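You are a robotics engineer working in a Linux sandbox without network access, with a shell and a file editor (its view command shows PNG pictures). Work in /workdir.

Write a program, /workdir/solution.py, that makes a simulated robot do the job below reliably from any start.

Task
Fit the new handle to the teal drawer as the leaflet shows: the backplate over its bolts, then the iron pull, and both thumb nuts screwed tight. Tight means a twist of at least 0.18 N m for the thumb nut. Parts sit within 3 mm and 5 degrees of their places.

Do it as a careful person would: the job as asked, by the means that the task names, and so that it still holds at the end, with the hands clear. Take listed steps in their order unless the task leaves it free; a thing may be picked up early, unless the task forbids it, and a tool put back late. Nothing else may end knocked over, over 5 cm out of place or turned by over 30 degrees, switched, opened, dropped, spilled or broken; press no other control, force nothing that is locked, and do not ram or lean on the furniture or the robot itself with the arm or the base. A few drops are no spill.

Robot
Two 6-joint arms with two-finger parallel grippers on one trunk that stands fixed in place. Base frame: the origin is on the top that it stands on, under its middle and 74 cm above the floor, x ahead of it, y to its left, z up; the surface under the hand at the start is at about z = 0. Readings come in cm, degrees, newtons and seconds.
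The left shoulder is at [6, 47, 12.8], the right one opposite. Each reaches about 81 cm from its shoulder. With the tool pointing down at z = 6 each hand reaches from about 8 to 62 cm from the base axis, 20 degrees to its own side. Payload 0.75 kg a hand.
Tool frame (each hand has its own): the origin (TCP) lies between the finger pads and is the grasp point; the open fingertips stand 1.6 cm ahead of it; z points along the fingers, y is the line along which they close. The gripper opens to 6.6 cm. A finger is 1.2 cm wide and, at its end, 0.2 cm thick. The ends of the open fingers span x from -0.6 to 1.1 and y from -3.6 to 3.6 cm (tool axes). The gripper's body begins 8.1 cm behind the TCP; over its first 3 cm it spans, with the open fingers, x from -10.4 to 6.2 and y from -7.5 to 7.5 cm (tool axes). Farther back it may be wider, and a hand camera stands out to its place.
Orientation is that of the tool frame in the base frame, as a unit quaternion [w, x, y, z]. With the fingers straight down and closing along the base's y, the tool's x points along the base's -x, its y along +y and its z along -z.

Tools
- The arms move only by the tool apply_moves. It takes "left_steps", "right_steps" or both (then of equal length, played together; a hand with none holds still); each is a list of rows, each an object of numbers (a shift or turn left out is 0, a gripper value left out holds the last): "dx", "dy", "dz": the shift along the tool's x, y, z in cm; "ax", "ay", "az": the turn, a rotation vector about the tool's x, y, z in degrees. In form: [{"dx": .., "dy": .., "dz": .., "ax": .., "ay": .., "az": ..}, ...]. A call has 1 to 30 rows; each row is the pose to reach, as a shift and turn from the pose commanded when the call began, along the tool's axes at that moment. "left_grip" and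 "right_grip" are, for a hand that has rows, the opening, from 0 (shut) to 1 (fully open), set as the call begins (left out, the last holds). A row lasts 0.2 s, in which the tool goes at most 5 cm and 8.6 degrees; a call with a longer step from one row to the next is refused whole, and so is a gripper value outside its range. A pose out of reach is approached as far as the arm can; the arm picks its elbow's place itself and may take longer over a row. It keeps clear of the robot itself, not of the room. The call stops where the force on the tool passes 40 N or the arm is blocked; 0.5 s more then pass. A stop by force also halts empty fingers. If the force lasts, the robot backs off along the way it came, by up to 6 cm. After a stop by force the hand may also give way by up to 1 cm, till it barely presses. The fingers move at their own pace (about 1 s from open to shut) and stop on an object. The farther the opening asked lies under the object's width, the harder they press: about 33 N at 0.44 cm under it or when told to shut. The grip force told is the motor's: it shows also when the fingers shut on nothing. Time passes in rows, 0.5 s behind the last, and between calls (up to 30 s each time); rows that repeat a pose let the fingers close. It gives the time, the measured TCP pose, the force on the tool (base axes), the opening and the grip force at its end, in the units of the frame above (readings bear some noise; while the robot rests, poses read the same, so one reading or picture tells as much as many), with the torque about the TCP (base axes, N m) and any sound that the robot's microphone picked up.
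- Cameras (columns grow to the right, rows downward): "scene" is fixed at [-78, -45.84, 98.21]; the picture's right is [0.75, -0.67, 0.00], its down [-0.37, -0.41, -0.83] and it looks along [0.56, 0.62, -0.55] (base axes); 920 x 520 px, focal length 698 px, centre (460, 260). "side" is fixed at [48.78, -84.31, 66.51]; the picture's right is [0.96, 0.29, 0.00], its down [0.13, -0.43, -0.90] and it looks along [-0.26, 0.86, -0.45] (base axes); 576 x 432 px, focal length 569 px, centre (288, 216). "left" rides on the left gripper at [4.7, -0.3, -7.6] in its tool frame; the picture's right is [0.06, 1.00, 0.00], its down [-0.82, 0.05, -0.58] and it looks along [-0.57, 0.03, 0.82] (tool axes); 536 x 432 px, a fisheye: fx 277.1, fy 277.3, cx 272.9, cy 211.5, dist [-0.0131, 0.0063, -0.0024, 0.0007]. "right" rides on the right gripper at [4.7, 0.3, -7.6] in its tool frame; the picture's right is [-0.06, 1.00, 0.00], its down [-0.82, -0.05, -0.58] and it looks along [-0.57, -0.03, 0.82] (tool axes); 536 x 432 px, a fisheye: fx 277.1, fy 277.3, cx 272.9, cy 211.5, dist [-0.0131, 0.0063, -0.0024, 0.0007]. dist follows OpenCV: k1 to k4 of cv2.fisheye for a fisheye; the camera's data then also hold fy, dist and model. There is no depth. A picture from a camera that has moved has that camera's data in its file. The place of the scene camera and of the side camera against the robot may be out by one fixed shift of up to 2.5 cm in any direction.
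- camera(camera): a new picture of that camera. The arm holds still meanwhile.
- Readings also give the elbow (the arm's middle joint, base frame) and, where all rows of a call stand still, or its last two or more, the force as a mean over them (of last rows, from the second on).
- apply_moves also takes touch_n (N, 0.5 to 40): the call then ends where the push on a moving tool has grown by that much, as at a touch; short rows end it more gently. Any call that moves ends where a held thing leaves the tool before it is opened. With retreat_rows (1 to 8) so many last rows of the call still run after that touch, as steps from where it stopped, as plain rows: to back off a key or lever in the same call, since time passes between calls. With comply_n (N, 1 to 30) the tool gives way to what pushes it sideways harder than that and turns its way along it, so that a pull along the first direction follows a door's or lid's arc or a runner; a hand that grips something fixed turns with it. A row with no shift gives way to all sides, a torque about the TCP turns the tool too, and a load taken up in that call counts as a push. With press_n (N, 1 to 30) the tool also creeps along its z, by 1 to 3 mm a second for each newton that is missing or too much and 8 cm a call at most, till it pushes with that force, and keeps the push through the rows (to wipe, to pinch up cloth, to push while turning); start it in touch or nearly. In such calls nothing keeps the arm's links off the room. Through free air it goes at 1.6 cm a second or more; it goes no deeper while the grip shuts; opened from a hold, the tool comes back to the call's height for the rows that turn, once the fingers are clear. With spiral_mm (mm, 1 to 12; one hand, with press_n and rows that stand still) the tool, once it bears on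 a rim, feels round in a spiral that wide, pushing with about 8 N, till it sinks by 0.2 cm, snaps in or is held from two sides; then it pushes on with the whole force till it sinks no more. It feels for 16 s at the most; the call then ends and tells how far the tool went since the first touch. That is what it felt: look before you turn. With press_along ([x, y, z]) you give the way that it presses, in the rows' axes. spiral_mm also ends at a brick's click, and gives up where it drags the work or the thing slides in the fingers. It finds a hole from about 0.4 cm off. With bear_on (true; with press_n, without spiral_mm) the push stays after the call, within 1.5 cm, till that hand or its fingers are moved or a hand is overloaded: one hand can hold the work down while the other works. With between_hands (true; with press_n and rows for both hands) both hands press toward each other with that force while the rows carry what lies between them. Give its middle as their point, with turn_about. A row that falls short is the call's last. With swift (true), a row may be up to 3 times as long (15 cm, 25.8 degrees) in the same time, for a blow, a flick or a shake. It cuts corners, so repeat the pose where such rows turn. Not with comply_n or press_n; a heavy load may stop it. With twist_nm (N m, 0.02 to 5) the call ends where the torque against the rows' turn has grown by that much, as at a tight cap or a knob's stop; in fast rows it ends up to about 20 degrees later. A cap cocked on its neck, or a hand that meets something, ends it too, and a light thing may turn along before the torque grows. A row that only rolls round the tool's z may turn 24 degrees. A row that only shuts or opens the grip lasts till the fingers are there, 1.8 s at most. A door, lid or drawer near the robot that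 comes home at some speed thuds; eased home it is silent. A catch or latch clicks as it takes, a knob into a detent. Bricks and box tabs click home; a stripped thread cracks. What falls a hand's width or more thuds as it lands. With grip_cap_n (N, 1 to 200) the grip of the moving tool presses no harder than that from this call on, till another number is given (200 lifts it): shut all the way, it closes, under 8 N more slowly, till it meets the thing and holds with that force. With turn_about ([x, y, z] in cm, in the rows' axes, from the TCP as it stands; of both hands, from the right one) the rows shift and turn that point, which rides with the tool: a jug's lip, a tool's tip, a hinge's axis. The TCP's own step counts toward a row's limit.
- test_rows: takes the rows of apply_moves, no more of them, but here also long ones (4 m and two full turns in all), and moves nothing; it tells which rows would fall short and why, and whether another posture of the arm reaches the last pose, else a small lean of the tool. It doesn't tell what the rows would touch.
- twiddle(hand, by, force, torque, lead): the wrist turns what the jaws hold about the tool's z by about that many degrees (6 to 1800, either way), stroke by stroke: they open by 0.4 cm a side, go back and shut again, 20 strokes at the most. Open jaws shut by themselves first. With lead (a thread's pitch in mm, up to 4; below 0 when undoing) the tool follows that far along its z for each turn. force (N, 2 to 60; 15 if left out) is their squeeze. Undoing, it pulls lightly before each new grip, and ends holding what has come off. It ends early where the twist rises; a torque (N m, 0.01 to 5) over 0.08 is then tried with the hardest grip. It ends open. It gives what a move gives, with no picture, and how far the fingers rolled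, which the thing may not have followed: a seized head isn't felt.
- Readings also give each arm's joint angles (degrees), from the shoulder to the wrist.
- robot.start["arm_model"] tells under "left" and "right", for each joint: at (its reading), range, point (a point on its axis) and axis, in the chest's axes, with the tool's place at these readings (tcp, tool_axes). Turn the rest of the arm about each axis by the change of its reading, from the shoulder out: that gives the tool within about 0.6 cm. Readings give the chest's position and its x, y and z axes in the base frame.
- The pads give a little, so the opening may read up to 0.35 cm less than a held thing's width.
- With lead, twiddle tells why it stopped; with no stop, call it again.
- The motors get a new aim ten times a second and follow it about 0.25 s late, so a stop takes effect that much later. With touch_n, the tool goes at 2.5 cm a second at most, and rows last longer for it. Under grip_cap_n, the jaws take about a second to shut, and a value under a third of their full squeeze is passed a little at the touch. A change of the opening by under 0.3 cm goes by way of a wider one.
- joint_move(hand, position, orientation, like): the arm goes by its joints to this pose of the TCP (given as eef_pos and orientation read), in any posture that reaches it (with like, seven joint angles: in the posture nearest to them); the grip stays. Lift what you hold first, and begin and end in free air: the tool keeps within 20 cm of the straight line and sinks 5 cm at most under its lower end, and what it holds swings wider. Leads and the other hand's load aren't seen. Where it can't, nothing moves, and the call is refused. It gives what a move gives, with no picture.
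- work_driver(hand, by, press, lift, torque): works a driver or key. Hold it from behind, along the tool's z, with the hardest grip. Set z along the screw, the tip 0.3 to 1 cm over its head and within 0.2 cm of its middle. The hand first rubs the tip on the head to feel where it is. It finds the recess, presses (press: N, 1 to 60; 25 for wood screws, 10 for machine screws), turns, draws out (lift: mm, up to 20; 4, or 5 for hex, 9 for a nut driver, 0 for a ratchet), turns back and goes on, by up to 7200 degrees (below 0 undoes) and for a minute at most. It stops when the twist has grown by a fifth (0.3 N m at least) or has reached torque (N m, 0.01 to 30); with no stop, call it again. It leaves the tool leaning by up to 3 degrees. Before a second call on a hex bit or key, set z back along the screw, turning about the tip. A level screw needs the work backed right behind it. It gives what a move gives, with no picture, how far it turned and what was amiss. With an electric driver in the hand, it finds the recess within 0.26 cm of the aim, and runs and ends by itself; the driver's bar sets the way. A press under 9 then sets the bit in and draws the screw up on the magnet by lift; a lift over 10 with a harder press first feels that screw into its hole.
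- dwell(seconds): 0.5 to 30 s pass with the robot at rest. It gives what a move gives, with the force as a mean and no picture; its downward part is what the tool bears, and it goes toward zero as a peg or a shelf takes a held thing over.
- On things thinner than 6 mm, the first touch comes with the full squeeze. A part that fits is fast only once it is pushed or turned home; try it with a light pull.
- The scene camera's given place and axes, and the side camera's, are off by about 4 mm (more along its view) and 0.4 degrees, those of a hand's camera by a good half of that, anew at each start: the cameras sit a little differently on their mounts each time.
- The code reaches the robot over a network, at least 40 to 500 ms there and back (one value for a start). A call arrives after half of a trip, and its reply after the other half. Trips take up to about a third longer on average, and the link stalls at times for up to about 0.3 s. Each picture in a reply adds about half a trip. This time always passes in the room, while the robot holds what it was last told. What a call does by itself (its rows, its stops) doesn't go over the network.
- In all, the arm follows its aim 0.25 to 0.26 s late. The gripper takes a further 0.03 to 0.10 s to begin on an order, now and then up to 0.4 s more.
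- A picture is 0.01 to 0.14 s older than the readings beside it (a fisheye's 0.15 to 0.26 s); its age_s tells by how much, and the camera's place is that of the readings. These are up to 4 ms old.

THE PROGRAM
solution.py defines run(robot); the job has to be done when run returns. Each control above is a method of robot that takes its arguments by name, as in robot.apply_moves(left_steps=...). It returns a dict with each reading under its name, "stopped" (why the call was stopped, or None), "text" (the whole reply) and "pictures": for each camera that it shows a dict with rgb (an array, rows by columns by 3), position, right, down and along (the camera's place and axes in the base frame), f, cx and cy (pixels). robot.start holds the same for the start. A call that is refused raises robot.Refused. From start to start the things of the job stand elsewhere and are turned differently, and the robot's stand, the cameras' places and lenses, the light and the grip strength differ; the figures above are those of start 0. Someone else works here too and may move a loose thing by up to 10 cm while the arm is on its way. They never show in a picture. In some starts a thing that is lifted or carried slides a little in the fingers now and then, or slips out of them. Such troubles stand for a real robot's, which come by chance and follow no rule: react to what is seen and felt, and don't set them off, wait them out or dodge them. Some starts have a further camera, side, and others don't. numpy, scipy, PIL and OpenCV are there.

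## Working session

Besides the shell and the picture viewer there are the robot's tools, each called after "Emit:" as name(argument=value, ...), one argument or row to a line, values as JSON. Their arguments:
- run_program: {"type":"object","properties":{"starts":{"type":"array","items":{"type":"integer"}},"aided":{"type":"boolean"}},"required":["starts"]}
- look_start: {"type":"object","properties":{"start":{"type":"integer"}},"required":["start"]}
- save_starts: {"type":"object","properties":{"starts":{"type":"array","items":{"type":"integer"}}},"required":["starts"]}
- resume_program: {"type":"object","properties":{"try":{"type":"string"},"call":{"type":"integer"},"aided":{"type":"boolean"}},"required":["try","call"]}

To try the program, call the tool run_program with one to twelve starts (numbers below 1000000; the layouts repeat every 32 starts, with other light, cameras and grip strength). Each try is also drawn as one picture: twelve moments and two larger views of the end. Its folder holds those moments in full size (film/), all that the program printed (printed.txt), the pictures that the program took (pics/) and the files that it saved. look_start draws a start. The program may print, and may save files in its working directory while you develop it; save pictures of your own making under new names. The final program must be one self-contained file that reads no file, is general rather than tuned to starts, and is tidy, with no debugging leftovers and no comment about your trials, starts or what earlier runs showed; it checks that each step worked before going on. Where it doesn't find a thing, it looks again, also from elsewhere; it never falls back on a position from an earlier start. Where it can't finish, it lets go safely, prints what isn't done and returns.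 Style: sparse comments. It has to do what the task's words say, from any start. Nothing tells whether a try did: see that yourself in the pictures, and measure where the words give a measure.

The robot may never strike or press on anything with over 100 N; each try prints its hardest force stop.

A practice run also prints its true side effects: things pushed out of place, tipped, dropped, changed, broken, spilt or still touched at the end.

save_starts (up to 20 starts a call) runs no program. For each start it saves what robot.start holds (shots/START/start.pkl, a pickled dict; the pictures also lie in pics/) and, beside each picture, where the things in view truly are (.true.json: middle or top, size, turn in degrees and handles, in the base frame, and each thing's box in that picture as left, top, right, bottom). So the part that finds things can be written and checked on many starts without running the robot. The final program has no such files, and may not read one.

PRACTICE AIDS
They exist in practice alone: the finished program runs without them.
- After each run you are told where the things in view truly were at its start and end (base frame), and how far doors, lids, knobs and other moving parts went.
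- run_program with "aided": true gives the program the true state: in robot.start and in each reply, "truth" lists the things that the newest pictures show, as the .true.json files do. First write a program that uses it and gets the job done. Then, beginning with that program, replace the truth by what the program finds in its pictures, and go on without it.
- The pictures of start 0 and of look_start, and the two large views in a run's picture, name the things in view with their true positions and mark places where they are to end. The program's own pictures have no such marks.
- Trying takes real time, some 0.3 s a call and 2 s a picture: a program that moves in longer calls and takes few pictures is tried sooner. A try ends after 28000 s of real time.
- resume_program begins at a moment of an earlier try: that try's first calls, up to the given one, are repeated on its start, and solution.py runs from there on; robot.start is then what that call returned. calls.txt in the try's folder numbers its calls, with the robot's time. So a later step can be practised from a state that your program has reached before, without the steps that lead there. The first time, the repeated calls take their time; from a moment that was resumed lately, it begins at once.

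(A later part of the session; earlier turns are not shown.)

```bash
cd /workdir && cmp solution.py final_v1.py && echo same && wc -l solution.py && python -m py_compile solution.py && echo compiled && grep -nE "open\(|pickle|imwrite|\.save\(|truth|import " solution.py; ls; cat sm.sh
```

```text
same
1752 solution.py
compiled
6:import itertools
7:from dataclasses import dataclass
8:from typing import Callable
10:import cv2
11:import numpy as np
12:from scipy import ndimage as ndi
13:from scipy.spatial.transform import Rotation
__pycache__
a.txt
b.txt
build.sh
calib.pkl
cams.py
cm.py
crop.py
dbg.py
dev.sh
ds.py
ed.py
ev.sh
final.sh
final_v1.py
held.pkl
lay.py
lie.pkl
lie_r.pkl
mem.sh
mont.py
pics
plan_3.txt
plan_new.txt
plan_old.txt
pr.sh
pull.pkl
raw.py
rbuild.sh
rd.py
runs
shots
sm.sh
solution.py
src
src_v1
start0
summ.py
t1.py
t10.py
t11.py
t12.py
t13.py
t14.py
t15.py
t16.py
t17.py
t18.py
t19.py
t2.py
t20.py
t21.py
t22.py
t23.py
t24.py
t25.py
t3.py
t30.py
t31.py
t32.py
t33.py
t34.py
t35.py
t36.py
t37.py
t38.py
t39.py
t4.py
t40.py
t41.py
t42.py
t43.py
t44.py
t45.py
t46.py
t47.py
t48.py
t49.py
t5.py
t50.py
t51.py
t52.py
t53.py
t54.py
t55.py
t6.py
t7.py
t8.py
v
#!/bin/bash
for d in runs/$1_start*; do f=$d/notes.txt; [ -f $f ] || f=$d/printed.txt; echo "${d##*start}: $(grep -E "N m|Twist|Trying|Stopped|Not fitted|cpu|Trace|Error|clear|heard" $f | sed 's/The thumb nut is tight, at //; s/ N m\.//; s/Trying again: the/!/; s/  */ /g' | cut -c1-60 | tr '\n' ';')"; done
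```

```bash
cd /workdir && grep -nE "#|\"\"\"" solution.py | head -200; grep -n "print(" solution.py
```

```text
1:"""Fits the backplate, the iron pull and two thumb nuts to the teal drawer.
5:"""
17:TOP = 14.95  # height of the drawer's front, which faces up
18:REST = 1.4   # height of the backplate's wooden rest
19:SPAN = 8.0   # from the middle of the front to each bolt
20:BOLT = 1.95  # how far the bolts stand out
21:TIP = 1.56   # from the TCP to the fingertips
25:# ---------------------------------------------------------------- geometry
85:# ------------------------------------------------------------------ shapes
101:    """A union of convex pieces, with round through holes (x, radius, low, high)."""
130:        """Points of the silhouette seen from eye, and their outward directions."""
156:    """A shiny round part: the edge of its dome shows well, but a wall seen at a glancing angle does not."""
201:# ---------------------------------------------------------------- pictures
244:        """Mask of the pixels that a shape at pose C in the camera's frame takes up."""
256:    """Pose C of a shape in the camera's frame, from the edges where a channel of `image` falls off outward.
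260:    """
326:    """Of poses drawn from the prior, the one with the highest values just inside its outline and the lowest outside."""
341:    """Whether a dark hole in an even face lies on top of the nut whose outline is at C, so that it is upside down."""
351:    """Middles of the paint chips on the drawer's front, in its frame."""
372:    """Likeliest places of a shape that rests on a level, as (score, pose)."""
416:# -------------------------------------------------------------- kinematics
419:    """Tool pose with the fingers down; heading is where its camera faces, pitch leans the fingers that way."""
424:    """Joints: swing, shoulder, elbow, forearm roll, wrist bend, tool roll."""
455:        """Tool pose, and a point on each joint's axis with that axis; q may hold many postures."""
471:        """Twist in the tool's frame for each degree of each joint."""
479:# -------------------------------------------------------------------- arms
486:    """A step went wrong and may be tried again."""
490:    """One arm. Poses are true ones: the readings corrected by `error` (six joint offsets, camera mount).
493:    """
542:        """The hold, with this share of the load's tilt in the fingers undone."""
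551:        """Joint angles that come nearest to T."""
568:        """Go through the postures, commanding each joint ahead by its sag and by the play of its friction."""
589:        """After a move in free air the lag is known, which keeps its reckoning from drifting."""
594:        """Creep to T till the miss, as a twist of `frame` in the tool, is within bounds; few joints move at a time."""
637:    """Kalman filter over both arms' errors and the drawer's pose."""
660:        """Pose of the drawer, or else of the tool, in the arm's camera, with its Jacobian and covariance."""
677:# ------------------------------------------------------------------- parts
748:        """A hand can lean only so far, so a toppled part is set down askew, or on its side for a further turn.
751:        """
803:# -------------------------------------------------------------------- room
806:    """Points on the gripper's body, and on its fingertips, in the tool's frame."""
825:        """Least distance of each cloud of points; those far off get only a lower bound."""
839:    """What the arms must keep clear of, and the choice of grasps and ways that do so."""
857:        """Other things line the work area, so keep within what the job takes up."""
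898:        """How poorly the arm can stand at each tool pose of T and back away from it; infinite where it cannot."""
911:        """Cost of setting the part on each site (rows) with each grasp (columns), and the best turn for it.
914:        """
925:        """Cost, tool pose in the part's frame and opening of the best way to take the part with each grasp."""
945:        """Free places to set the part down for a new grasp, and the cost from each of them on to a goal."""
971:        """The arm, grasp and opening that bring the part to a goal most easily, if need be by a halfway site."""
994:        """For a part that no hand can take: the arm, the pose of its shut fingers on the part, and where to draw it."""
1019:        """Poses of load and tool for a new grasp; what tilt the arm cannot make up for, the table will level."""
1031:        """Shift that brings a part just grasped to where it can rise freely."""
1044:        """Postures that lead to T: up as far as needed, across by the joints, and down."""
1065:        """The arm and tool pose from which most of the points are seen, away from the places in `used`."""
1084:# -------------------------------------------------------------- perception
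1087:    """Finds things in pictures. `front` is the drawer's pose as the last picture showed it."""
1139:        """Update the drawer's pose and the arm's errors from a picture; search for the drawer if it has moved."""
1160:        """Mask of the pixels that show the table."""
1184:        """How well the part's outline shows near the pose W, from 0 to 1, and its pose."""
1204:        """Like `measure`, over all the ways in which a nut that fell can lie."""
1221:        """All that looks like a loose part of this kind, as (quality, pose)."""
1253:        """Measure where the held part sits in the fingers."""
1278:# --------------------------------------------------------------------- job
1310:    # moving
1334:    # finding
1359:        """Two views of the drawer give its place and how far the arm's readings are off."""
1373:        """Give each of the parts that has no known place the likeliest one in the pictures."""
1398:        """Look for a part, first about the place where it was last known and then all over the table."""
1424:        """Measure the part from where the hand is, with an allowance for a poor view; follow it if it has moved."""
1451:    # handling
1498:        """Measure the drawer, and the held part, anew; gives the part's pose in the drawer's frame."""
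1517:        """Bring the held part over the bolts that stand at W, see that they enter it, lower it and let go."""
1571:        """The seat that the part has been seen on, if any."""
1582:        """Carry the part to its seat, by way of a new grasp if need be."""
1606:    # screwing
1609:        """Tool over a bolt with its fingertips at this height and the wrist in the middle of its roll."""
1616:        """The arm for a bolt, the lean it needs to reach it, its range of roll there, and the roll for looking."""
1644:        """Spin the nut with a light grip, in strokes from one roll of the wrist to another; true while it runs free."""
1664:        """A short stroke with the hardest grip and the nut in the middle of the pads; gives the twist reached."""
1677:        """Wrench till the twist is well beyond tight or will not grow; gives it, or None if the nut still runs."""
1705:                if torque:  # jammed above its seat
1305:                print("Trying again:", reason)
1720:            print(f"The thumb nut is {'tight' if torque >= TIGHT else 'down but not tight'}, at {torque:.2f} N m.")
1722:            print(f"The {part.kind.name} is fitted.")
1743:            print(f"Stopped: {reason}.")
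1744:            print("Not fitted:", ", ".join(part.kind.name for part in self.parts if part.fitted is None))
1748:            print(f"The hands are not clear: {reason}.")
```

Emit:
run_program(
  starts=[128,129,130,131,133,134,135,148,155,187],
)

```text
start 128: the program ran to its end; ended at 683 s after 362 calls; force stops 0; side effects: none; picture: runs/038_start128/film.png
truly, at the start (base frame, cm): painted drawer middle [19.6, 13.5, 8.5], turned 73.0 degrees; enamel backplate middle [24.9, 40.4, 1.6], turned 16.0 degrees; iron pull middle [37.6, 21.6, 2.0], turned 75.0 degrees; thumb nut middle [27.6, -17.7, 0.8], turned -36.0 degrees; thumb nut middle [41.9, -0.5, 0.8], turned 10.0 degrees; wooden rest middle [24.9, 40.4, 0.7], turned -74.0 degrees; covered button middle [31.7, -32.3, 2.1], turned 90.0 degrees; covered button middle [26.1, -32.3, 2.1], turned 90.0 degrees; padded ottoman lid middle [34.5, -60.0, 2.5], turned -90.0 degrees; covered button middle [37.3, -32.3, 2.1], turned 90.0 degrees; leaflet middle [58.0, 15.2, 13.3], turned -91.0 degrees; covered button middle [31.7, -26.7, 2.1], turned 90.0 degrees; button block middle [34.5, -29.5, 1.1], turned -90.0 degrees; covered button middle [26.1, -26.7, 2.1], turned 90.0 degrees; covered button middle [37.3, -26.7, 2.1], turned 90.0 degrees; covered button middle [42.9, -26.7, 2.1], turned 90.0 degrees
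truly, at the end (base frame, cm): painted drawer middle [19.5, 13.4, 8.5], turned 72.0 degrees; enamel backplate middle [19.5, 13.4, 15.2], turned -108.0 degrees; iron pull middle [19.4, 13.4, 17.4], turned 72.0 degrees; thumb nut middle [17.0, 5.8, 16.7], turned 132.0 degrees; thumb nut middle [22.0, 21.0, 16.7], turned 96.0 degrees; covered button middle [26.1, -32.3, 2.1], turned 90.0 degrees; wooden rest middle [24.9, 40.4, 0.7], turned -74.0 degrees; covered button middle [31.7, -32.3, 2.1], turned 90.0 degrees; covered button middle [37.3, -32.3, 2.1], turned 90.0 degrees; padded ottoman lid middle [34.5, -60.0, 2.5], turned -90.0 degrees; covered button middle [26.1, -26.7, 2.1], turned 90.0 degrees; covered button middle [31.7, -26.7, 2.1], turned 90.0 degrees; button block middle [34.5, -29.5, 1.1], turned -90.0 degrees; covered button middle [37.3, -26.7, 2.1], turned 90.0 degrees; covered button middle [42.9, -26.7, 2.1], turned 90.0 degrees
The backplate is fitted.
The pull is fitted.
The thumb nut is tight, at 0.28 N m.
The thumb nut is tight, at 0.26 N m.

start 129: the program ran to its end; ended at 699 s after 361 calls; force stops 0; side effects: none; picture: runs/038_start129/film.png
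truly, at the start (base frame, cm): painted drawer middle [28.0, 10.1, 8.5], turned -169.0 degrees; enamel backplate middle [31.3, 25.8, 1.6], turned 4.0 degrees; iron pull middle [32.7, 36.5, 2.0], turned 174.0 degrees; thumb nut middle [30.3, -10.7, 0.8], turned 59.0 degrees; thumb nut middle [25.1, -21.3, 0.8], turned 149.0 degrees; wooden rest middle [31.3, 25.8, 0.7], turned -86.0 degrees; covered button middle [31.7, -42.3, 2.1], turned 90.0 degrees; covered button middle [26.1, -42.3, 2.1], turned 90.0 degrees; covered button middle [37.3, -42.3, 2.1], turned 90.0 degrees; covered button middle [31.7, -36.7, 2.1], turned 90.0 degrees; covered button middle [26.1, -36.7, 2.1], turned 90.0 degrees; covered button middle [37.3, -36.7, 2.1], turned 90.0 degrees; button block middle [34.5, -39.5, 1.1], turned -90.0 degrees; covered button middle [42.9, -36.7, 2.1], turned 90.0 degrees; padded ottoman lid middle [34.5, -70.0, 2.5], turned -90.0 degrees
truly, at the end (base frame, cm): painted drawer middle [28.0, 10.3, 8.5], turned -169.0 degrees; enamel backplate middle [28.0, 10.3, 15.2], turned 11.0 degrees; iron pull middle [28.0, 10.4, 17.4], turned -169.0 degrees; thumb nut middle [20.1, 8.8, 16.7], turned -159.0 degrees; thumb nut middle [35.8, 11.8, 16.7], turned 55.0 degrees; covered button middle [26.1, -42.3, 2.1], turned 90.0 degrees; covered button middle [31.7, -42.3, 2.1], turned 90.0 degrees; covered button middle [26.1, -36.7, 2.1], turned 90.0 degrees; covered button middle [31.7, -36.7, 2.1], turned 90.0 degrees; covered button middle [37.3, -42.3, 2.1], turned 90.0 degrees; covered button middle [37.3, -36.7, 2.1], turned 90.0 degrees; button block middle [34.5, -39.5, 1.1], turned -90.0 degrees; covered button middle [42.9, -36.7, 2.1], turned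 90.0 degrees; wooden rest middle [31.3, 25.8, 0.7], turned -86.0 degrees; padded ottoman lid middle [34.5, -70.0, 2.5], turned -90.0 degrees
The backplate is fitted.
The pull is fitted.
The thumb nut is tight, at 0.30 N m.
The thumb nut is tight, at 0.35 N m.

start 130: the program ran to its end; ended at 636 s after 358 calls; force stops 0; side effects: none; picture: runs/038_start130/film.png
truly, at the start (base frame, cm): painted drawer middle [21.8, 7.5, 8.5], turned 53.0 degrees; enamel backplate middle [30.2, 29.9, 1.6], turned -2.0 degrees; iron pull middle [29.7, 45.0, 2.0], turned 133.0 degrees; thumb nut middle [22.0, -21.7, 0.8], turned 171.0 degrees; thumb nut middle [3.6, -17.7, 0.8], turned -81.0 degrees; covered button middle [32.3, -37.3, 2.1], turned 90.0 degrees; covered button middle [26.7, -37.3, 2.1], turned 90.0 degrees; wooden rest middle [30.2, 29.9, 0.7], turned -92.0 degrees; covered button middle [21.1, -37.3, 2.1], turned 90.0 degrees; covered button middle [32.3, -31.7, 2.1], turned 90.0 degrees; covered button middle [26.7, -31.7, 2.1], turned 90.0 degrees; button block middle [29.5, -34.5, 1.1], turned -90.0 degrees; covered button middle [37.9, -31.7, 2.1], turned 90.0 degrees; covered button middle [21.1, -31.7, 2.1], turned 90.0 degrees; padded ottoman lid middle [29.5, -65.0, 2.5], turned -90.0 degrees; leaflet middle [55.7, 16.9, 13.3], turned -96.0 degrees
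truly, at the end (base frame, cm): painted drawer middle [21.6, 7.6, 8.5], turned 52.0 degrees; enamel backplate middle [21.6, 7.6, 15.2], turned -127.0 degrees; iron pull middle [21.5, 7.6, 17.4], turned 52.0 degrees; thumb nut middle [16.7, 1.3, 16.7], turned 94.0 degrees; thumb nut middle [26.5, 14.0, 16.7], turned -146.0 degrees; covered button middle [26.7, -37.3, 2.1], turned 90.0 degrees; covered button middle [21.1, -37.3, 2.1], turned 90.0 degrees; covered button middle [32.3, -37.3, 2.1], turned 90.0 degrees; covered button middle [26.7, -31.7, 2.1], turned 90.0 degrees; covered button middle [21.1, -31.7, 2.1], turned 90.0 degrees; covered button middle [32.3, -31.7, 2.1], turned 90.0 degrees; button block middle [29.5, -34.5, 1.1], turned -90.0 degrees; covered button middle [37.9, -31.7, 2.1], turned 90.0 degrees; wooden rest middle [30.2, 29.9, 0.7], turned -92.0 degrees; padded ottoman lid middle [29.5, -65.0, 2.5], turned -90.0 degrees; leaflet middle [56.9, -65.0, 13.3], turned -90.0 degrees
The backplate is fitted.
The pull is fitted.
The thumb nut is tight, at 0.31 N m.
The thumb nut is tight, at 0.33 N m.

start 131: the program ran to its end; ended at 608 s after 324 calls; force stops 0; side effects: none; picture: runs/038_start131/film.png
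truly, at the start (base frame, cm): painted drawer middle [32.0, 10.3, 8.5], turned -163.0 degrees; enamel backplate middle [34.0, 27.0, 1.6], turned -3.0 degrees; iron pull middle [29.9, 40.3, 2.0], turned 2.0 degrees; thumb nut middle [26.0, -25.2, 0.8], turned -58.0 degrees; thumb nut middle [30.4, -14.0, 0.8], turned -103.0 degrees; wooden rest middle [34.0, 27.0, 0.7], turned -93.0 degrees; covered button middle [31.7, -42.3, 2.1], turned 90.0 degrees; covered button middle [26.1, -42.3, 2.1], turned 90.0 degrees; covered button middle [37.3, -42.3, 2.1], turned 90.0 degrees; covered button middle [31.7, -36.7, 2.1], turned 90.0 degrees; covered button middle [26.1, -36.7, 2.1], turned 90.0 degrees; covered button middle [37.3, -36.7, 2.1], turned 90.0 degrees; button block middle [34.5, -39.5, 1.1], turned -90.0 degrees; covered button middle [42.9, -36.7, 2.1], turned 90.0 degrees; padded ottoman lid middle [34.5, -70.0, 2.5], turned -90.0 degrees; leaflet middle [61.1, -3.8, 13.3], turned -91.0 degrees
truly, at the end (base frame, cm): painted drawer middle [31.8, 10.6, 8.5], turned -164.0 degrees; enamel backplate middle [31.9, 10.6, 15.2], turned 16.0 degrees; iron pull middle [31.8, 10.6, 17.4], turned 16.0 degrees; thumb nut middle [39.5, 12.9, 16.7], turned -139.0 degrees; thumb nut middle [24.1, 8.4, 16.7], turned 23.0 degrees; covered button middle [26.1, -42.3, 2.1], turned 90.0 degrees; covered button middle [31.7, -42.3, 2.1], turned 90.0 degrees; covered button middle [26.1, -36.7, 2.1], turned 90.0 degrees; covered button middle [31.7, -36.7, 2.1], turned 90.0 degrees; covered button middle [37.3, -42.3, 2.1], turned 90.0 degrees; covered button middle [37.3, -36.7, 2.1], turned 90.0 degrees; button block middle [34.5, -39.5, 1.1], turned -90.0 degrees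; covered button middle [42.9, -36.7, 2.1], turned 90.0 degrees; wooden rest middle [34.0, 27.0, 0.7], turned -93.0 degrees; padded ottoman lid middle [34.5, -70.0, 2.5], turned -90.0 degrees
The backplate is fitted.
The pull is fitted.
The thumb nut is tight, at 0.37 N m.
The thumb nut is tight, at 0.33 N m.

start 133: the program ran to its end; ended at 593 s after 330 calls; force stops 0; side effects: none; picture: runs/038_start133/film.png
truly, at the start (base frame, cm): painted drawer middle [26.2, 3.7, 8.5], turned -78.0 degrees; enamel backplate middle [33.5, 25.5, 1.6], turned 0.0 degrees; iron pull middle [41.9, 38.8, 2.0], turned -65.0 degrees; thumb nut middle [26.8, -17.7, 0.8], turned 117.0 degrees; thumb nut middle [38.8, -6.5, 0.8], turned -86.0 degrees; wooden rest middle [33.5, 25.5, 0.7], turned -90.0 degrees; leaflet middle [59.4, -1.6, 13.3], turned -88.0 degrees; covered button middle [26.1, -36.7, 2.1], turned 90.0 degrees; covered button middle [31.7, -36.7, 2.1], turned 90.0 degrees; covered button middle [37.3, -36.7, 2.1], turned 90.0 degrees; covered button middle [42.9, -36.7, 2.1], turned 90.0 degrees; button block middle [34.5, -39.5, 1.1], turned -90.0 degrees; covered button middle [26.1, -42.3, 2.1], turned 90.0 degrees; covered button middle [31.7, -42.3, 2.1], turned 90.0 degrees; covered button middle [37.3, -42.3, 2.1], turned 90.0 degrees
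truly, at the end (base frame, cm): painted drawer middle [26.3, 3.9, 8.5], turned -78.0 degrees; enamel backplate middle [26.3, 3.8, 15.2], turned -78.0 degrees; iron pull middle [26.3, 3.8, 17.4], turned -78.0 degrees; thumb nut middle [24.6, 11.7, 16.7], turned 89.0 degrees; thumb nut middle [27.9, -4.0, 16.7], turned 27.0 degrees; covered button middle [26.1, -42.3, 2.1], turned 90.0 degrees; covered button middle [31.7, -42.3, 2.1], turned 90.0 degrees; covered button middle [26.1, -36.7, 2.1], turned 90.0 degrees; covered button middle [31.7, -36.7, 2.1], turned 90.0 degrees; covered button middle [37.3, -42.3, 2.1], turned 90.0 degrees; covered button middle [37.3, -36.7, 2.1], turned 90.0 degrees; button block middle [34.5, -39.5, 1.1], turned -90.0 degrees; covered button middle [42.9, -36.7, 2.1], turned 90.0 degrees; wooden rest middle [33.5, 25.5, 0.7], turned -90.0 degrees; padded ottoman lid middle [34.5, -70.0, 2.5], turned -90.0 degrees
The backplate is fitted.
The pull is fitted.
The thumb nut is tight, at 0.35 N m.
The thumb nut is tight, at 0.35 N m.

start 134: the program ran to its end; ended at 686 s after 414 calls; force stops 0; side effects: none; picture: runs/038_start134/film.png
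truly, at the start (base frame, cm): painted drawer middle [31.0, 4.6, 8.5], turned -169.0 degrees; enamel backplate middle [28.8, 22.1, 1.6], turned -19.0 degrees; iron pull middle [35.5, 44.4, 2.0], turned -71.0 degrees; thumb nut middle [36.7, -11.8, 0.8], turned -29.0 degrees; thumb nut middle [9.2, -19.6, 0.8], turned 12.0 degrees; wooden rest middle [28.8, 22.1, 0.7], turned -109.0 degrees; covered button middle [31.7, -37.3, 2.1], turned 90.0 degrees; covered button middle [26.1, -37.3, 2.1], turned 90.0 degrees; covered button middle [37.3, -37.3, 2.1], turned 90.0 degrees; covered button middle [31.7, -31.7, 2.1], turned 90.0 degrees; covered button middle [26.1, -31.7, 2.1], turned 90.0 degrees; button block middle [34.5, -34.5, 1.1], turned -90.0 degrees; covered button middle [37.3, -31.7, 2.1], turned 90.0 degrees; padded ottoman lid middle [34.5, -65.0, 2.5], turned -90.0 degrees; covered button middle [42.9, -31.7, 2.1], turned 90.0 degrees; leaflet middle [61.9, -65.0, 13.3], turned -90.0 degrees
truly, at the end (base frame, cm): painted drawer middle [31.0, 4.9, 8.5], turned -169.0 degrees; enamel backplate middle [31.1, 4.8, 15.2], turned 11.0 degrees; iron pull middle [31.1, 4.8, 17.4], turned 11.0 degrees; thumb nut middle [23.2, 3.3, 16.7], turned 93.0 degrees; thumb nut middle [38.9, 6.4, 16.7], turned -76.0 degrees; covered button middle [26.1, -37.3, 2.1], turned 90.0 degrees; covered button middle [31.7, -37.3, 2.1], turned 90.0 degrees; covered button middle [26.1, -31.7, 2.1], turned 90.0 degrees; covered button middle [37.3, -37.3, 2.1], turned 90.0 degrees; covered button middle [31.7, -31.7, 2.1], turned 90.0 degrees; button block middle [34.5, -34.5, 1.1], turned -90.0 degrees; covered button middle [37.3, -31.7, 2.1], turned 90.0 degrees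; covered button middle [42.9, -31.7, 2.1], turned 90.0 degrees; padded ottoman lid middle [34.5, -65.0, 2.5], turned -90.0 degrees; wooden rest middle [28.8, 22.2, 0.7], turned -109.0 degrees
The backplate is fitted.
The pull is fitted.
The thumb nut is tight, at 0.31 N m.
Trying again: the thumb nut has moved
Trying again: the fingers missed the thumb nut
The thumb nut is tight, at 0.33 N m.

start 135: the program ran to its end; ended at 726 s after 366 calls; force stops 0; side effects: none; picture: runs/038_start135/film.png
truly, at the start (base frame, cm): painted drawer middle [31.3, -3.2, 8.5], turned -84.0 degrees; enamel backplate middle [21.6, 27.9, 1.6], turned 8.0 degrees; iron pull middle [30.6, 35.7, 2.0], turned 174.0 degrees; thumb nut middle [21.1, -2.2, 0.8], turned 4.0 degrees; thumb nut middle [33.6, -28.4, 0.8], turned 177.0 degrees; wooden rest middle [21.6, 27.9, 0.7], turned -82.0 degrees; leaflet middle [53.5, -3.7, 13.3], turned -98.0 degrees; covered button middle [26.1, -36.7, 2.1], turned 90.0 degrees; covered button middle [31.7, -36.7, 2.1], turned 90.0 degrees; covered button middle [37.3, -36.7, 2.1], turned 90.0 degrees; covered button middle [42.9, -36.7, 2.1], turned 90.0 degrees; button block middle [34.5, -39.5, 1.1], turned -90.0 degrees; covered button middle [26.1, -42.3, 2.1], turned 90.0 degrees; covered button middle [31.7, -42.3, 2.1], turned 90.0 degrees
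truly, at the end (base frame, cm): painted drawer middle [31.5, -3.6, 8.5], turned -84.0 degrees; enamel backplate middle [31.6, -3.7, 15.2], turned -84.0 degrees; iron pull middle [31.6, -3.7, 17.4], turned 96.0 degrees; thumb nut middle [32.4, -11.6, 16.7], turned 116.0 degrees; thumb nut middle [30.7, 4.3, 16.7], turned 66.0 degrees; covered button middle [26.1, -42.3, 2.1], turned 90.0 degrees; covered button middle [31.7, -42.3, 2.1], turned 90.0 degrees; covered button middle [26.1, -36.7, 2.1], turned 90.0 degrees; covered button middle [31.7, -36.7, 2.1], turned 90.0 degrees; covered button middle [37.3, -42.3, 2.1], turned 90.0 degrees; covered button middle [37.3, -36.7, 2.1], turned 90.0 degrees; button block middle [34.5, -39.5, 1.1], turned -90.0 degrees; covered button middle [42.9, -36.7, 2.1], turned 90.0 degrees; wooden rest middle [21.6, 27.9, 0.7], turned -82.0 degrees; padded ottoman lid middle [34.5, -70.0, 2.5], turned -90.0 degrees
The backplate is fitted.
The pull is fitted.
Trying again: the thumb nut has rolled off the pads
The thumb nut is tight, at 0.32 N m.
The thumb nut is tight, at 0.33 N m.

start 148: the program ran to its end; ended at 669 s after 366 calls; force stops 0; side effects: none; picture: runs/038_start148/film.png
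truly, at the start (base frame, cm): painted drawer middle [27.2, 2.1, 8.5], turned 89.0 degrees; enamel backplate middle [31.0, 27.6, 1.6], turned -2.0 degrees; iron pull middle [41.6, 6.8, 2.0], turned 84.0 degrees; thumb nut middle [26.5, -18.3, 0.8], turned -96.0 degrees; thumb nut middle [35.6, -20.8, 0.8], turned -37.0 degrees; wooden rest middle [31.0, 27.6, 0.7], turned -92.0 degrees; covered button middle [26.1, -36.7, 2.1], turned 90.0 degrees; covered button middle [31.7, -36.7, 2.1], turned 90.0 degrees; covered button middle [37.3, -36.7, 2.1], turned 90.0 degrees; leaflet middle [61.5, -5.6, 13.3], turned -92.0 degrees; covered button middle [42.9, -36.7, 2.1], turned 90.0 degrees; button block middle [34.5, -39.5, 1.1], turned -90.0 degrees; covered button middle [26.1, -42.3, 2.1], turned 90.0 degrees; covered button middle [31.7, -42.3, 2.1], turned 90.0 degrees; covered button middle [37.3, -42.3, 2.1], turned 90.0 degrees
truly, at the end (base frame, cm): painted drawer middle [27.2, 2.2, 8.5], turned 89.0 degrees; enamel backplate middle [27.2, 2.1, 15.2], turned -91.0 degrees; iron pull middle [27.1, 2.1, 17.4], turned 89.0 degrees; thumb nut middle [27.3, 10.2, 16.7], turned -114.0 degrees; thumb nut middle [27.0, -5.8, 16.7], turned 80.0 degrees; covered button middle [26.1, -42.3, 2.1], turned 90.0 degrees; covered button middle [31.7, -42.3, 2.1], turned 90.0 degrees; covered button middle [26.1, -36.7, 2.1], turned 90.0 degrees; covered button middle [31.7, -36.7, 2.1], turned 90.0 degrees; covered button middle [37.3, -42.3, 2.1], turned 90.0 degrees; covered button middle [37.3, -36.7, 2.1], turned 90.0 degrees; button block middle [34.5, -39.5, 1.1], turned -90.0 degrees; covered button middle [42.9, -36.7, 2.1], turned 90.0 degrees; wooden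 rest middle [31.0, 27.6, 0.7], turned -92.0 degrees; padded ottoman lid middle [34.5, -70.0, 2.5], turned -90.0 degrees
Trying again: the backplate is not in the fingers
The backplate is fitted.
The pull is fitted.
The thumb nut is tight, at 0.31 N m.
The thumb nut is tight, at 0.32 N m.

start 155: the program ran to its end; ended at 614 s after 324 calls; force stops 0; side effects: none; picture: runs/038_start155/film.png
truly, at the start (base frame, cm): painted drawer middle [26.7, 11.7, 8.5], turned 4.0 degrees; enamel backplate middle [33.6, 48.9, 1.6], turned 23.0 degrees; iron pull middle [24.6, 23.4, 2.0], turned -175.0 degrees; thumb nut middle [42.6, 29.3, 0.8], turned -78.0 degrees; thumb nut middle [39.5, -4.8, 0.8], turned 51.0 degrees; wooden rest middle [33.6, 48.9, 0.7], turned -67.0 degrees; padded ottoman lid middle [34.5, -50.0, 2.5], turned -90.0 degrees; covered button middle [31.7, -22.3, 2.1], turned 90.0 degrees; covered button middle [26.1, -22.3, 2.1], turned 90.0 degrees; covered button middle [37.3, -22.3, 2.1], turned 90.0 degrees; leaflet middle [61.9, -50.0, 13.3], turned -90.0 degrees; button block middle [34.5, -19.5, 1.1], turned -90.0 degrees; covered button middle [31.7, -16.7, 2.1], turned 90.0 degrees; covered button middle [26.1, -16.7, 2.1], turned 90.0 degrees; covered button middle [37.3, -16.7, 2.1], turned 90.0 degrees; covered button middle [42.9, -16.7, 2.1], turned 90.0 degrees
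truly, at the end (base frame, cm): painted drawer middle [26.7, 12.0, 8.5], turned 5.0 degrees; enamel backplate middle [26.7, 12.1, 15.2], turned 5.0 degrees; iron pull middle [26.8, 12.0, 17.4], turned -175.0 degrees; thumb nut middle [34.7, 12.7, 16.7], turned -101.0 degrees; thumb nut middle [18.8, 11.3, 16.7], turned 87.0 degrees; padded ottoman lid middle [34.5, -50.0, 2.5], turned -90.0 degrees; wooden rest middle [33.6, 48.9, 0.7], turned -67.0 degrees; covered button middle [31.7, -22.3, 2.1], turned 90.0 degrees; covered button middle [26.1, -22.3, 2.1], turned 90.0 degrees; covered button middle [37.3, -22.3, 2.1], turned 90.0 degrees; leaflet middle [61.9, -50.0, 13.3], turned -90.0 degrees; button block middle [34.5, -19.5, 1.1], turned -90.0 degrees; covered button middle [31.7, -16.7, 2.1], turned 90.0 degrees; covered button middle [26.1, -16.7, 2.1], turned 90.0 degrees; covered button middle [37.3, -16.7, 2.1], turned 90.0 degrees; covered button middle [42.9, -16.7, 2.1], turned 90.0 degrees
The backplate is fitted.
The pull is fitted.
The thumb nut is tight, at 0.32 N m.
The thumb nut is tight, at 0.29 N m.

start 187: the program ran to its end; ended at 601 s after 315 calls; force stops 0; side effects: none; picture: runs/038_start187/film.png
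truly, at the start (base frame, cm): painted drawer middle [26.7, 11.7, 8.5], turned 4.0 degrees; enamel backplate middle [33.6, 48.9, 1.6], turned 23.0 degrees; iron pull middle [24.6, 23.4, 2.0], turned -175.0 degrees; thumb nut middle [42.6, 29.3, 0.8], turned -78.0 degrees; thumb nut middle [39.5, -4.8, 0.8], turned 51.0 degrees; padded ottoman lid middle [34.5, -50.0, 2.5], turned -90.0 degrees; wooden rest middle [33.6, 48.9, 0.7], turned -67.0 degrees; covered button middle [31.7, -22.3, 2.1], turned 90.0 degrees; covered button middle [26.1, -22.3, 2.1], turned 90.0 degrees; covered button middle [37.3, -22.3, 2.1], turned 90.0 degrees; leaflet middle [61.9, -50.0, 13.3], turned -90.0 degrees; button block middle [34.5, -19.5, 1.1], turned -90.0 degrees; covered button middle [31.7, -16.7, 2.1], turned 90.0 degrees; covered button middle [26.1, -16.7, 2.1], turned 90.0 degrees; covered button middle [37.3, -16.7, 2.1], turned 90.0 degrees; covered button middle [42.9, -16.7, 2.1], turned 90.0 degrees
truly, at the end (base frame, cm): painted drawer middle [25.7, 12.5, 8.5], turned 4.0 degrees; enamel backplate middle [25.8, 12.5, 15.2], turned 4.0 degrees; iron pull middle [25.8, 12.4, 17.4], turned -176.0 degrees; thumb nut middle [33.7, 13.1, 16.7], turned -102.0 degrees; thumb nut middle [17.7, 11.9, 16.7], turned 92.0 degrees; padded ottoman lid middle [34.5, -50.0, 2.5], turned -90.0 degrees; wooden rest middle [33.6, 48.9, 0.7], turned -67.0 degrees; covered button middle [31.7, -22.3, 2.1], turned 90.0 degrees; covered button middle [26.1, -22.3, 2.1], turned 90.0 degrees; covered button middle [37.3, -22.3, 2.1], turned 90.0 degrees; leaflet middle [61.9, -50.0, 13.3], turned -90.0 degrees; button block middle [34.5, -19.5, 1.1], turned -90.0 degrees;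 covered button middle [31.7, -16.7, 2.1], turned 90.0 degrees; covered button middle [26.1, -16.7, 2.1], turned 90.0 degrees; covered button middle [37.3, -16.7, 2.1], turned 90.0 degrees; covered button middle [42.9, -16.7, 2.1], turned 90.0 degrees
The backplate is fitted.
The pull is fitted.
Trying again: the thumb nut has rolled off the pads
The thumb nut is tight, at 0.34 N m.
The thumb nut is tight, at 0.34 N m.
```

View /workdir/runs/038_start187/film.png

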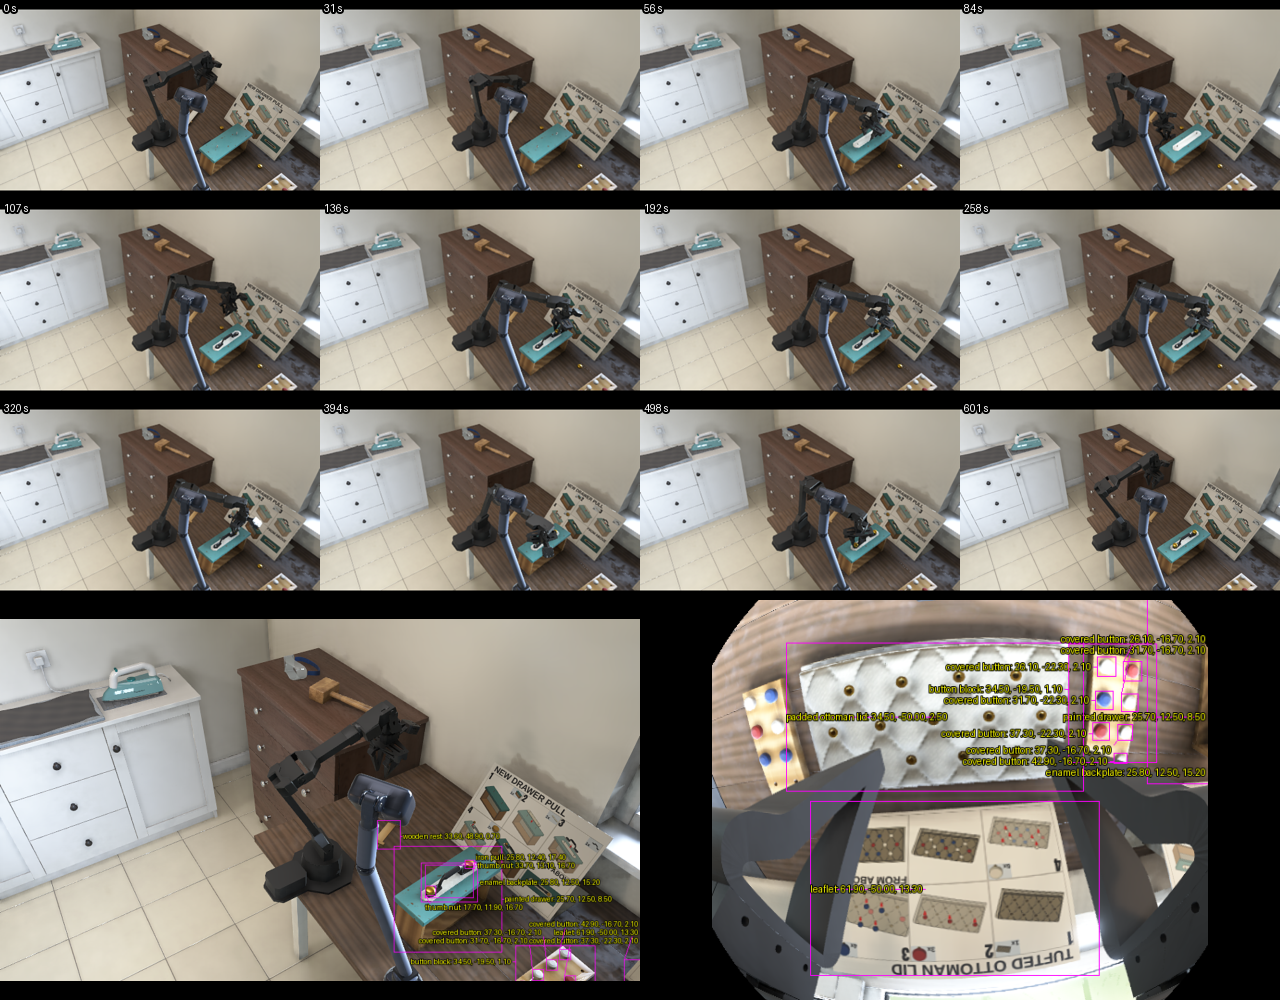

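```bash
cd /workdir && cmp solution.py final_v1.py && echo same; for n in 100 $(seq 104 115) $(seq 117 131) 133 134 135 148 155 187; do for d in runs/*_start$n; do case $d in runs/037*) continue;; esac; echo "$d: $(grep -E 'N m|Trying|Stopped|Not fitted|clear' $d/printed.txt | sed 's/The thumb nut is tight, at //; s/ N m\.//; s/Trying again: the/!/' | tr '\n' ';')"; done; done; ls runs/038_start148; grep -il thud runs/03[3-8]_start*/calls.txt
```

```text
same
runs/034_start100: 0.33;0.32;
runs/034_start104: ! backplate is not in the fingers;0.28;0.26;
runs/034_start105: ! pull is not in the fingers;! pull is not in the fingers;0.28;0.31;
runs/034_start106: ! backplate is not in the fingers;0.28;! thumb nut has rolled off the pads;0.26;
runs/034_start107: 0.34;0.32;
runs/034_start108: ! backplate is not in the fingers;! pull has moved;! pull has turned in the fingers;0.34;0.34;
runs/034_start109: ! pull has moved;! pull is not in the fingers;0.32;0.34;
runs/034_start110: 0.32;0.35;
runs/035_start111: ! backplate is not in the fingers;! backplate is not in the fingers;0.29;! thumb nut is not where it was;0.30;
runs/035_start112: 0.31;0.31;
runs/035_start113: ! pull has moved;0.31;0.31;
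runs/035_start114: ! thumb nut has rolled off the pads;0.34;0.35;
runs/035_start115: 0.34;! thumb nut has rolled off the pads;0.30;
runs/035_start117: ! thumb nut has moved;0.36;0.32;
runs/035_start118: 0.34;0.39;
runs/035_start119: 0.32;! thumb nut has moved;0.30;
runs/036_start120: 0.33;! thumb nut has rolled off the pads;0.32;
runs/036_start121: 0.32;0.33;
runs/036_start122: ! thumb nut has turned in the fingers;! thumb nut has rolled off the pads;0.28;! thumb nut has moved;0.31;
runs/036_start123: ! thumb nut is not where it was;! thumb nut has rolled off the pads;0.26;0.22;
runs/036_start124: ! thumb nut has moved;0.26;0.29;
runs/036_start125: 0.33;0.29;
runs/036_start126: 0.36;0.32;
runs/036_start127: 0.32;0.27;
runs/038_start128: 0.28;0.26;
runs/038_start129: 0.30;0.35;
runs/038_start130: 0.31;0.33;
runs/038_start131: 0.37;0.33;
runs/038_start133: 0.35;0.35;
runs/038_start134: 0.31;! thumb nut has moved;! fingers missed the thumb nut;0.33;
runs/038_start135: ! thumb nut has rolled off the pads;0.32;0.33;
runs/038_start148: ! backplate is not in the fingers;0.31;0.32;
runs/038_start155: 0.32;0.29;
runs/038_start187: ! thumb nut has rolled off the pads;0.34;0.34;
calls.txt
film
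film.png
pics
printed.txt
solution.py
```

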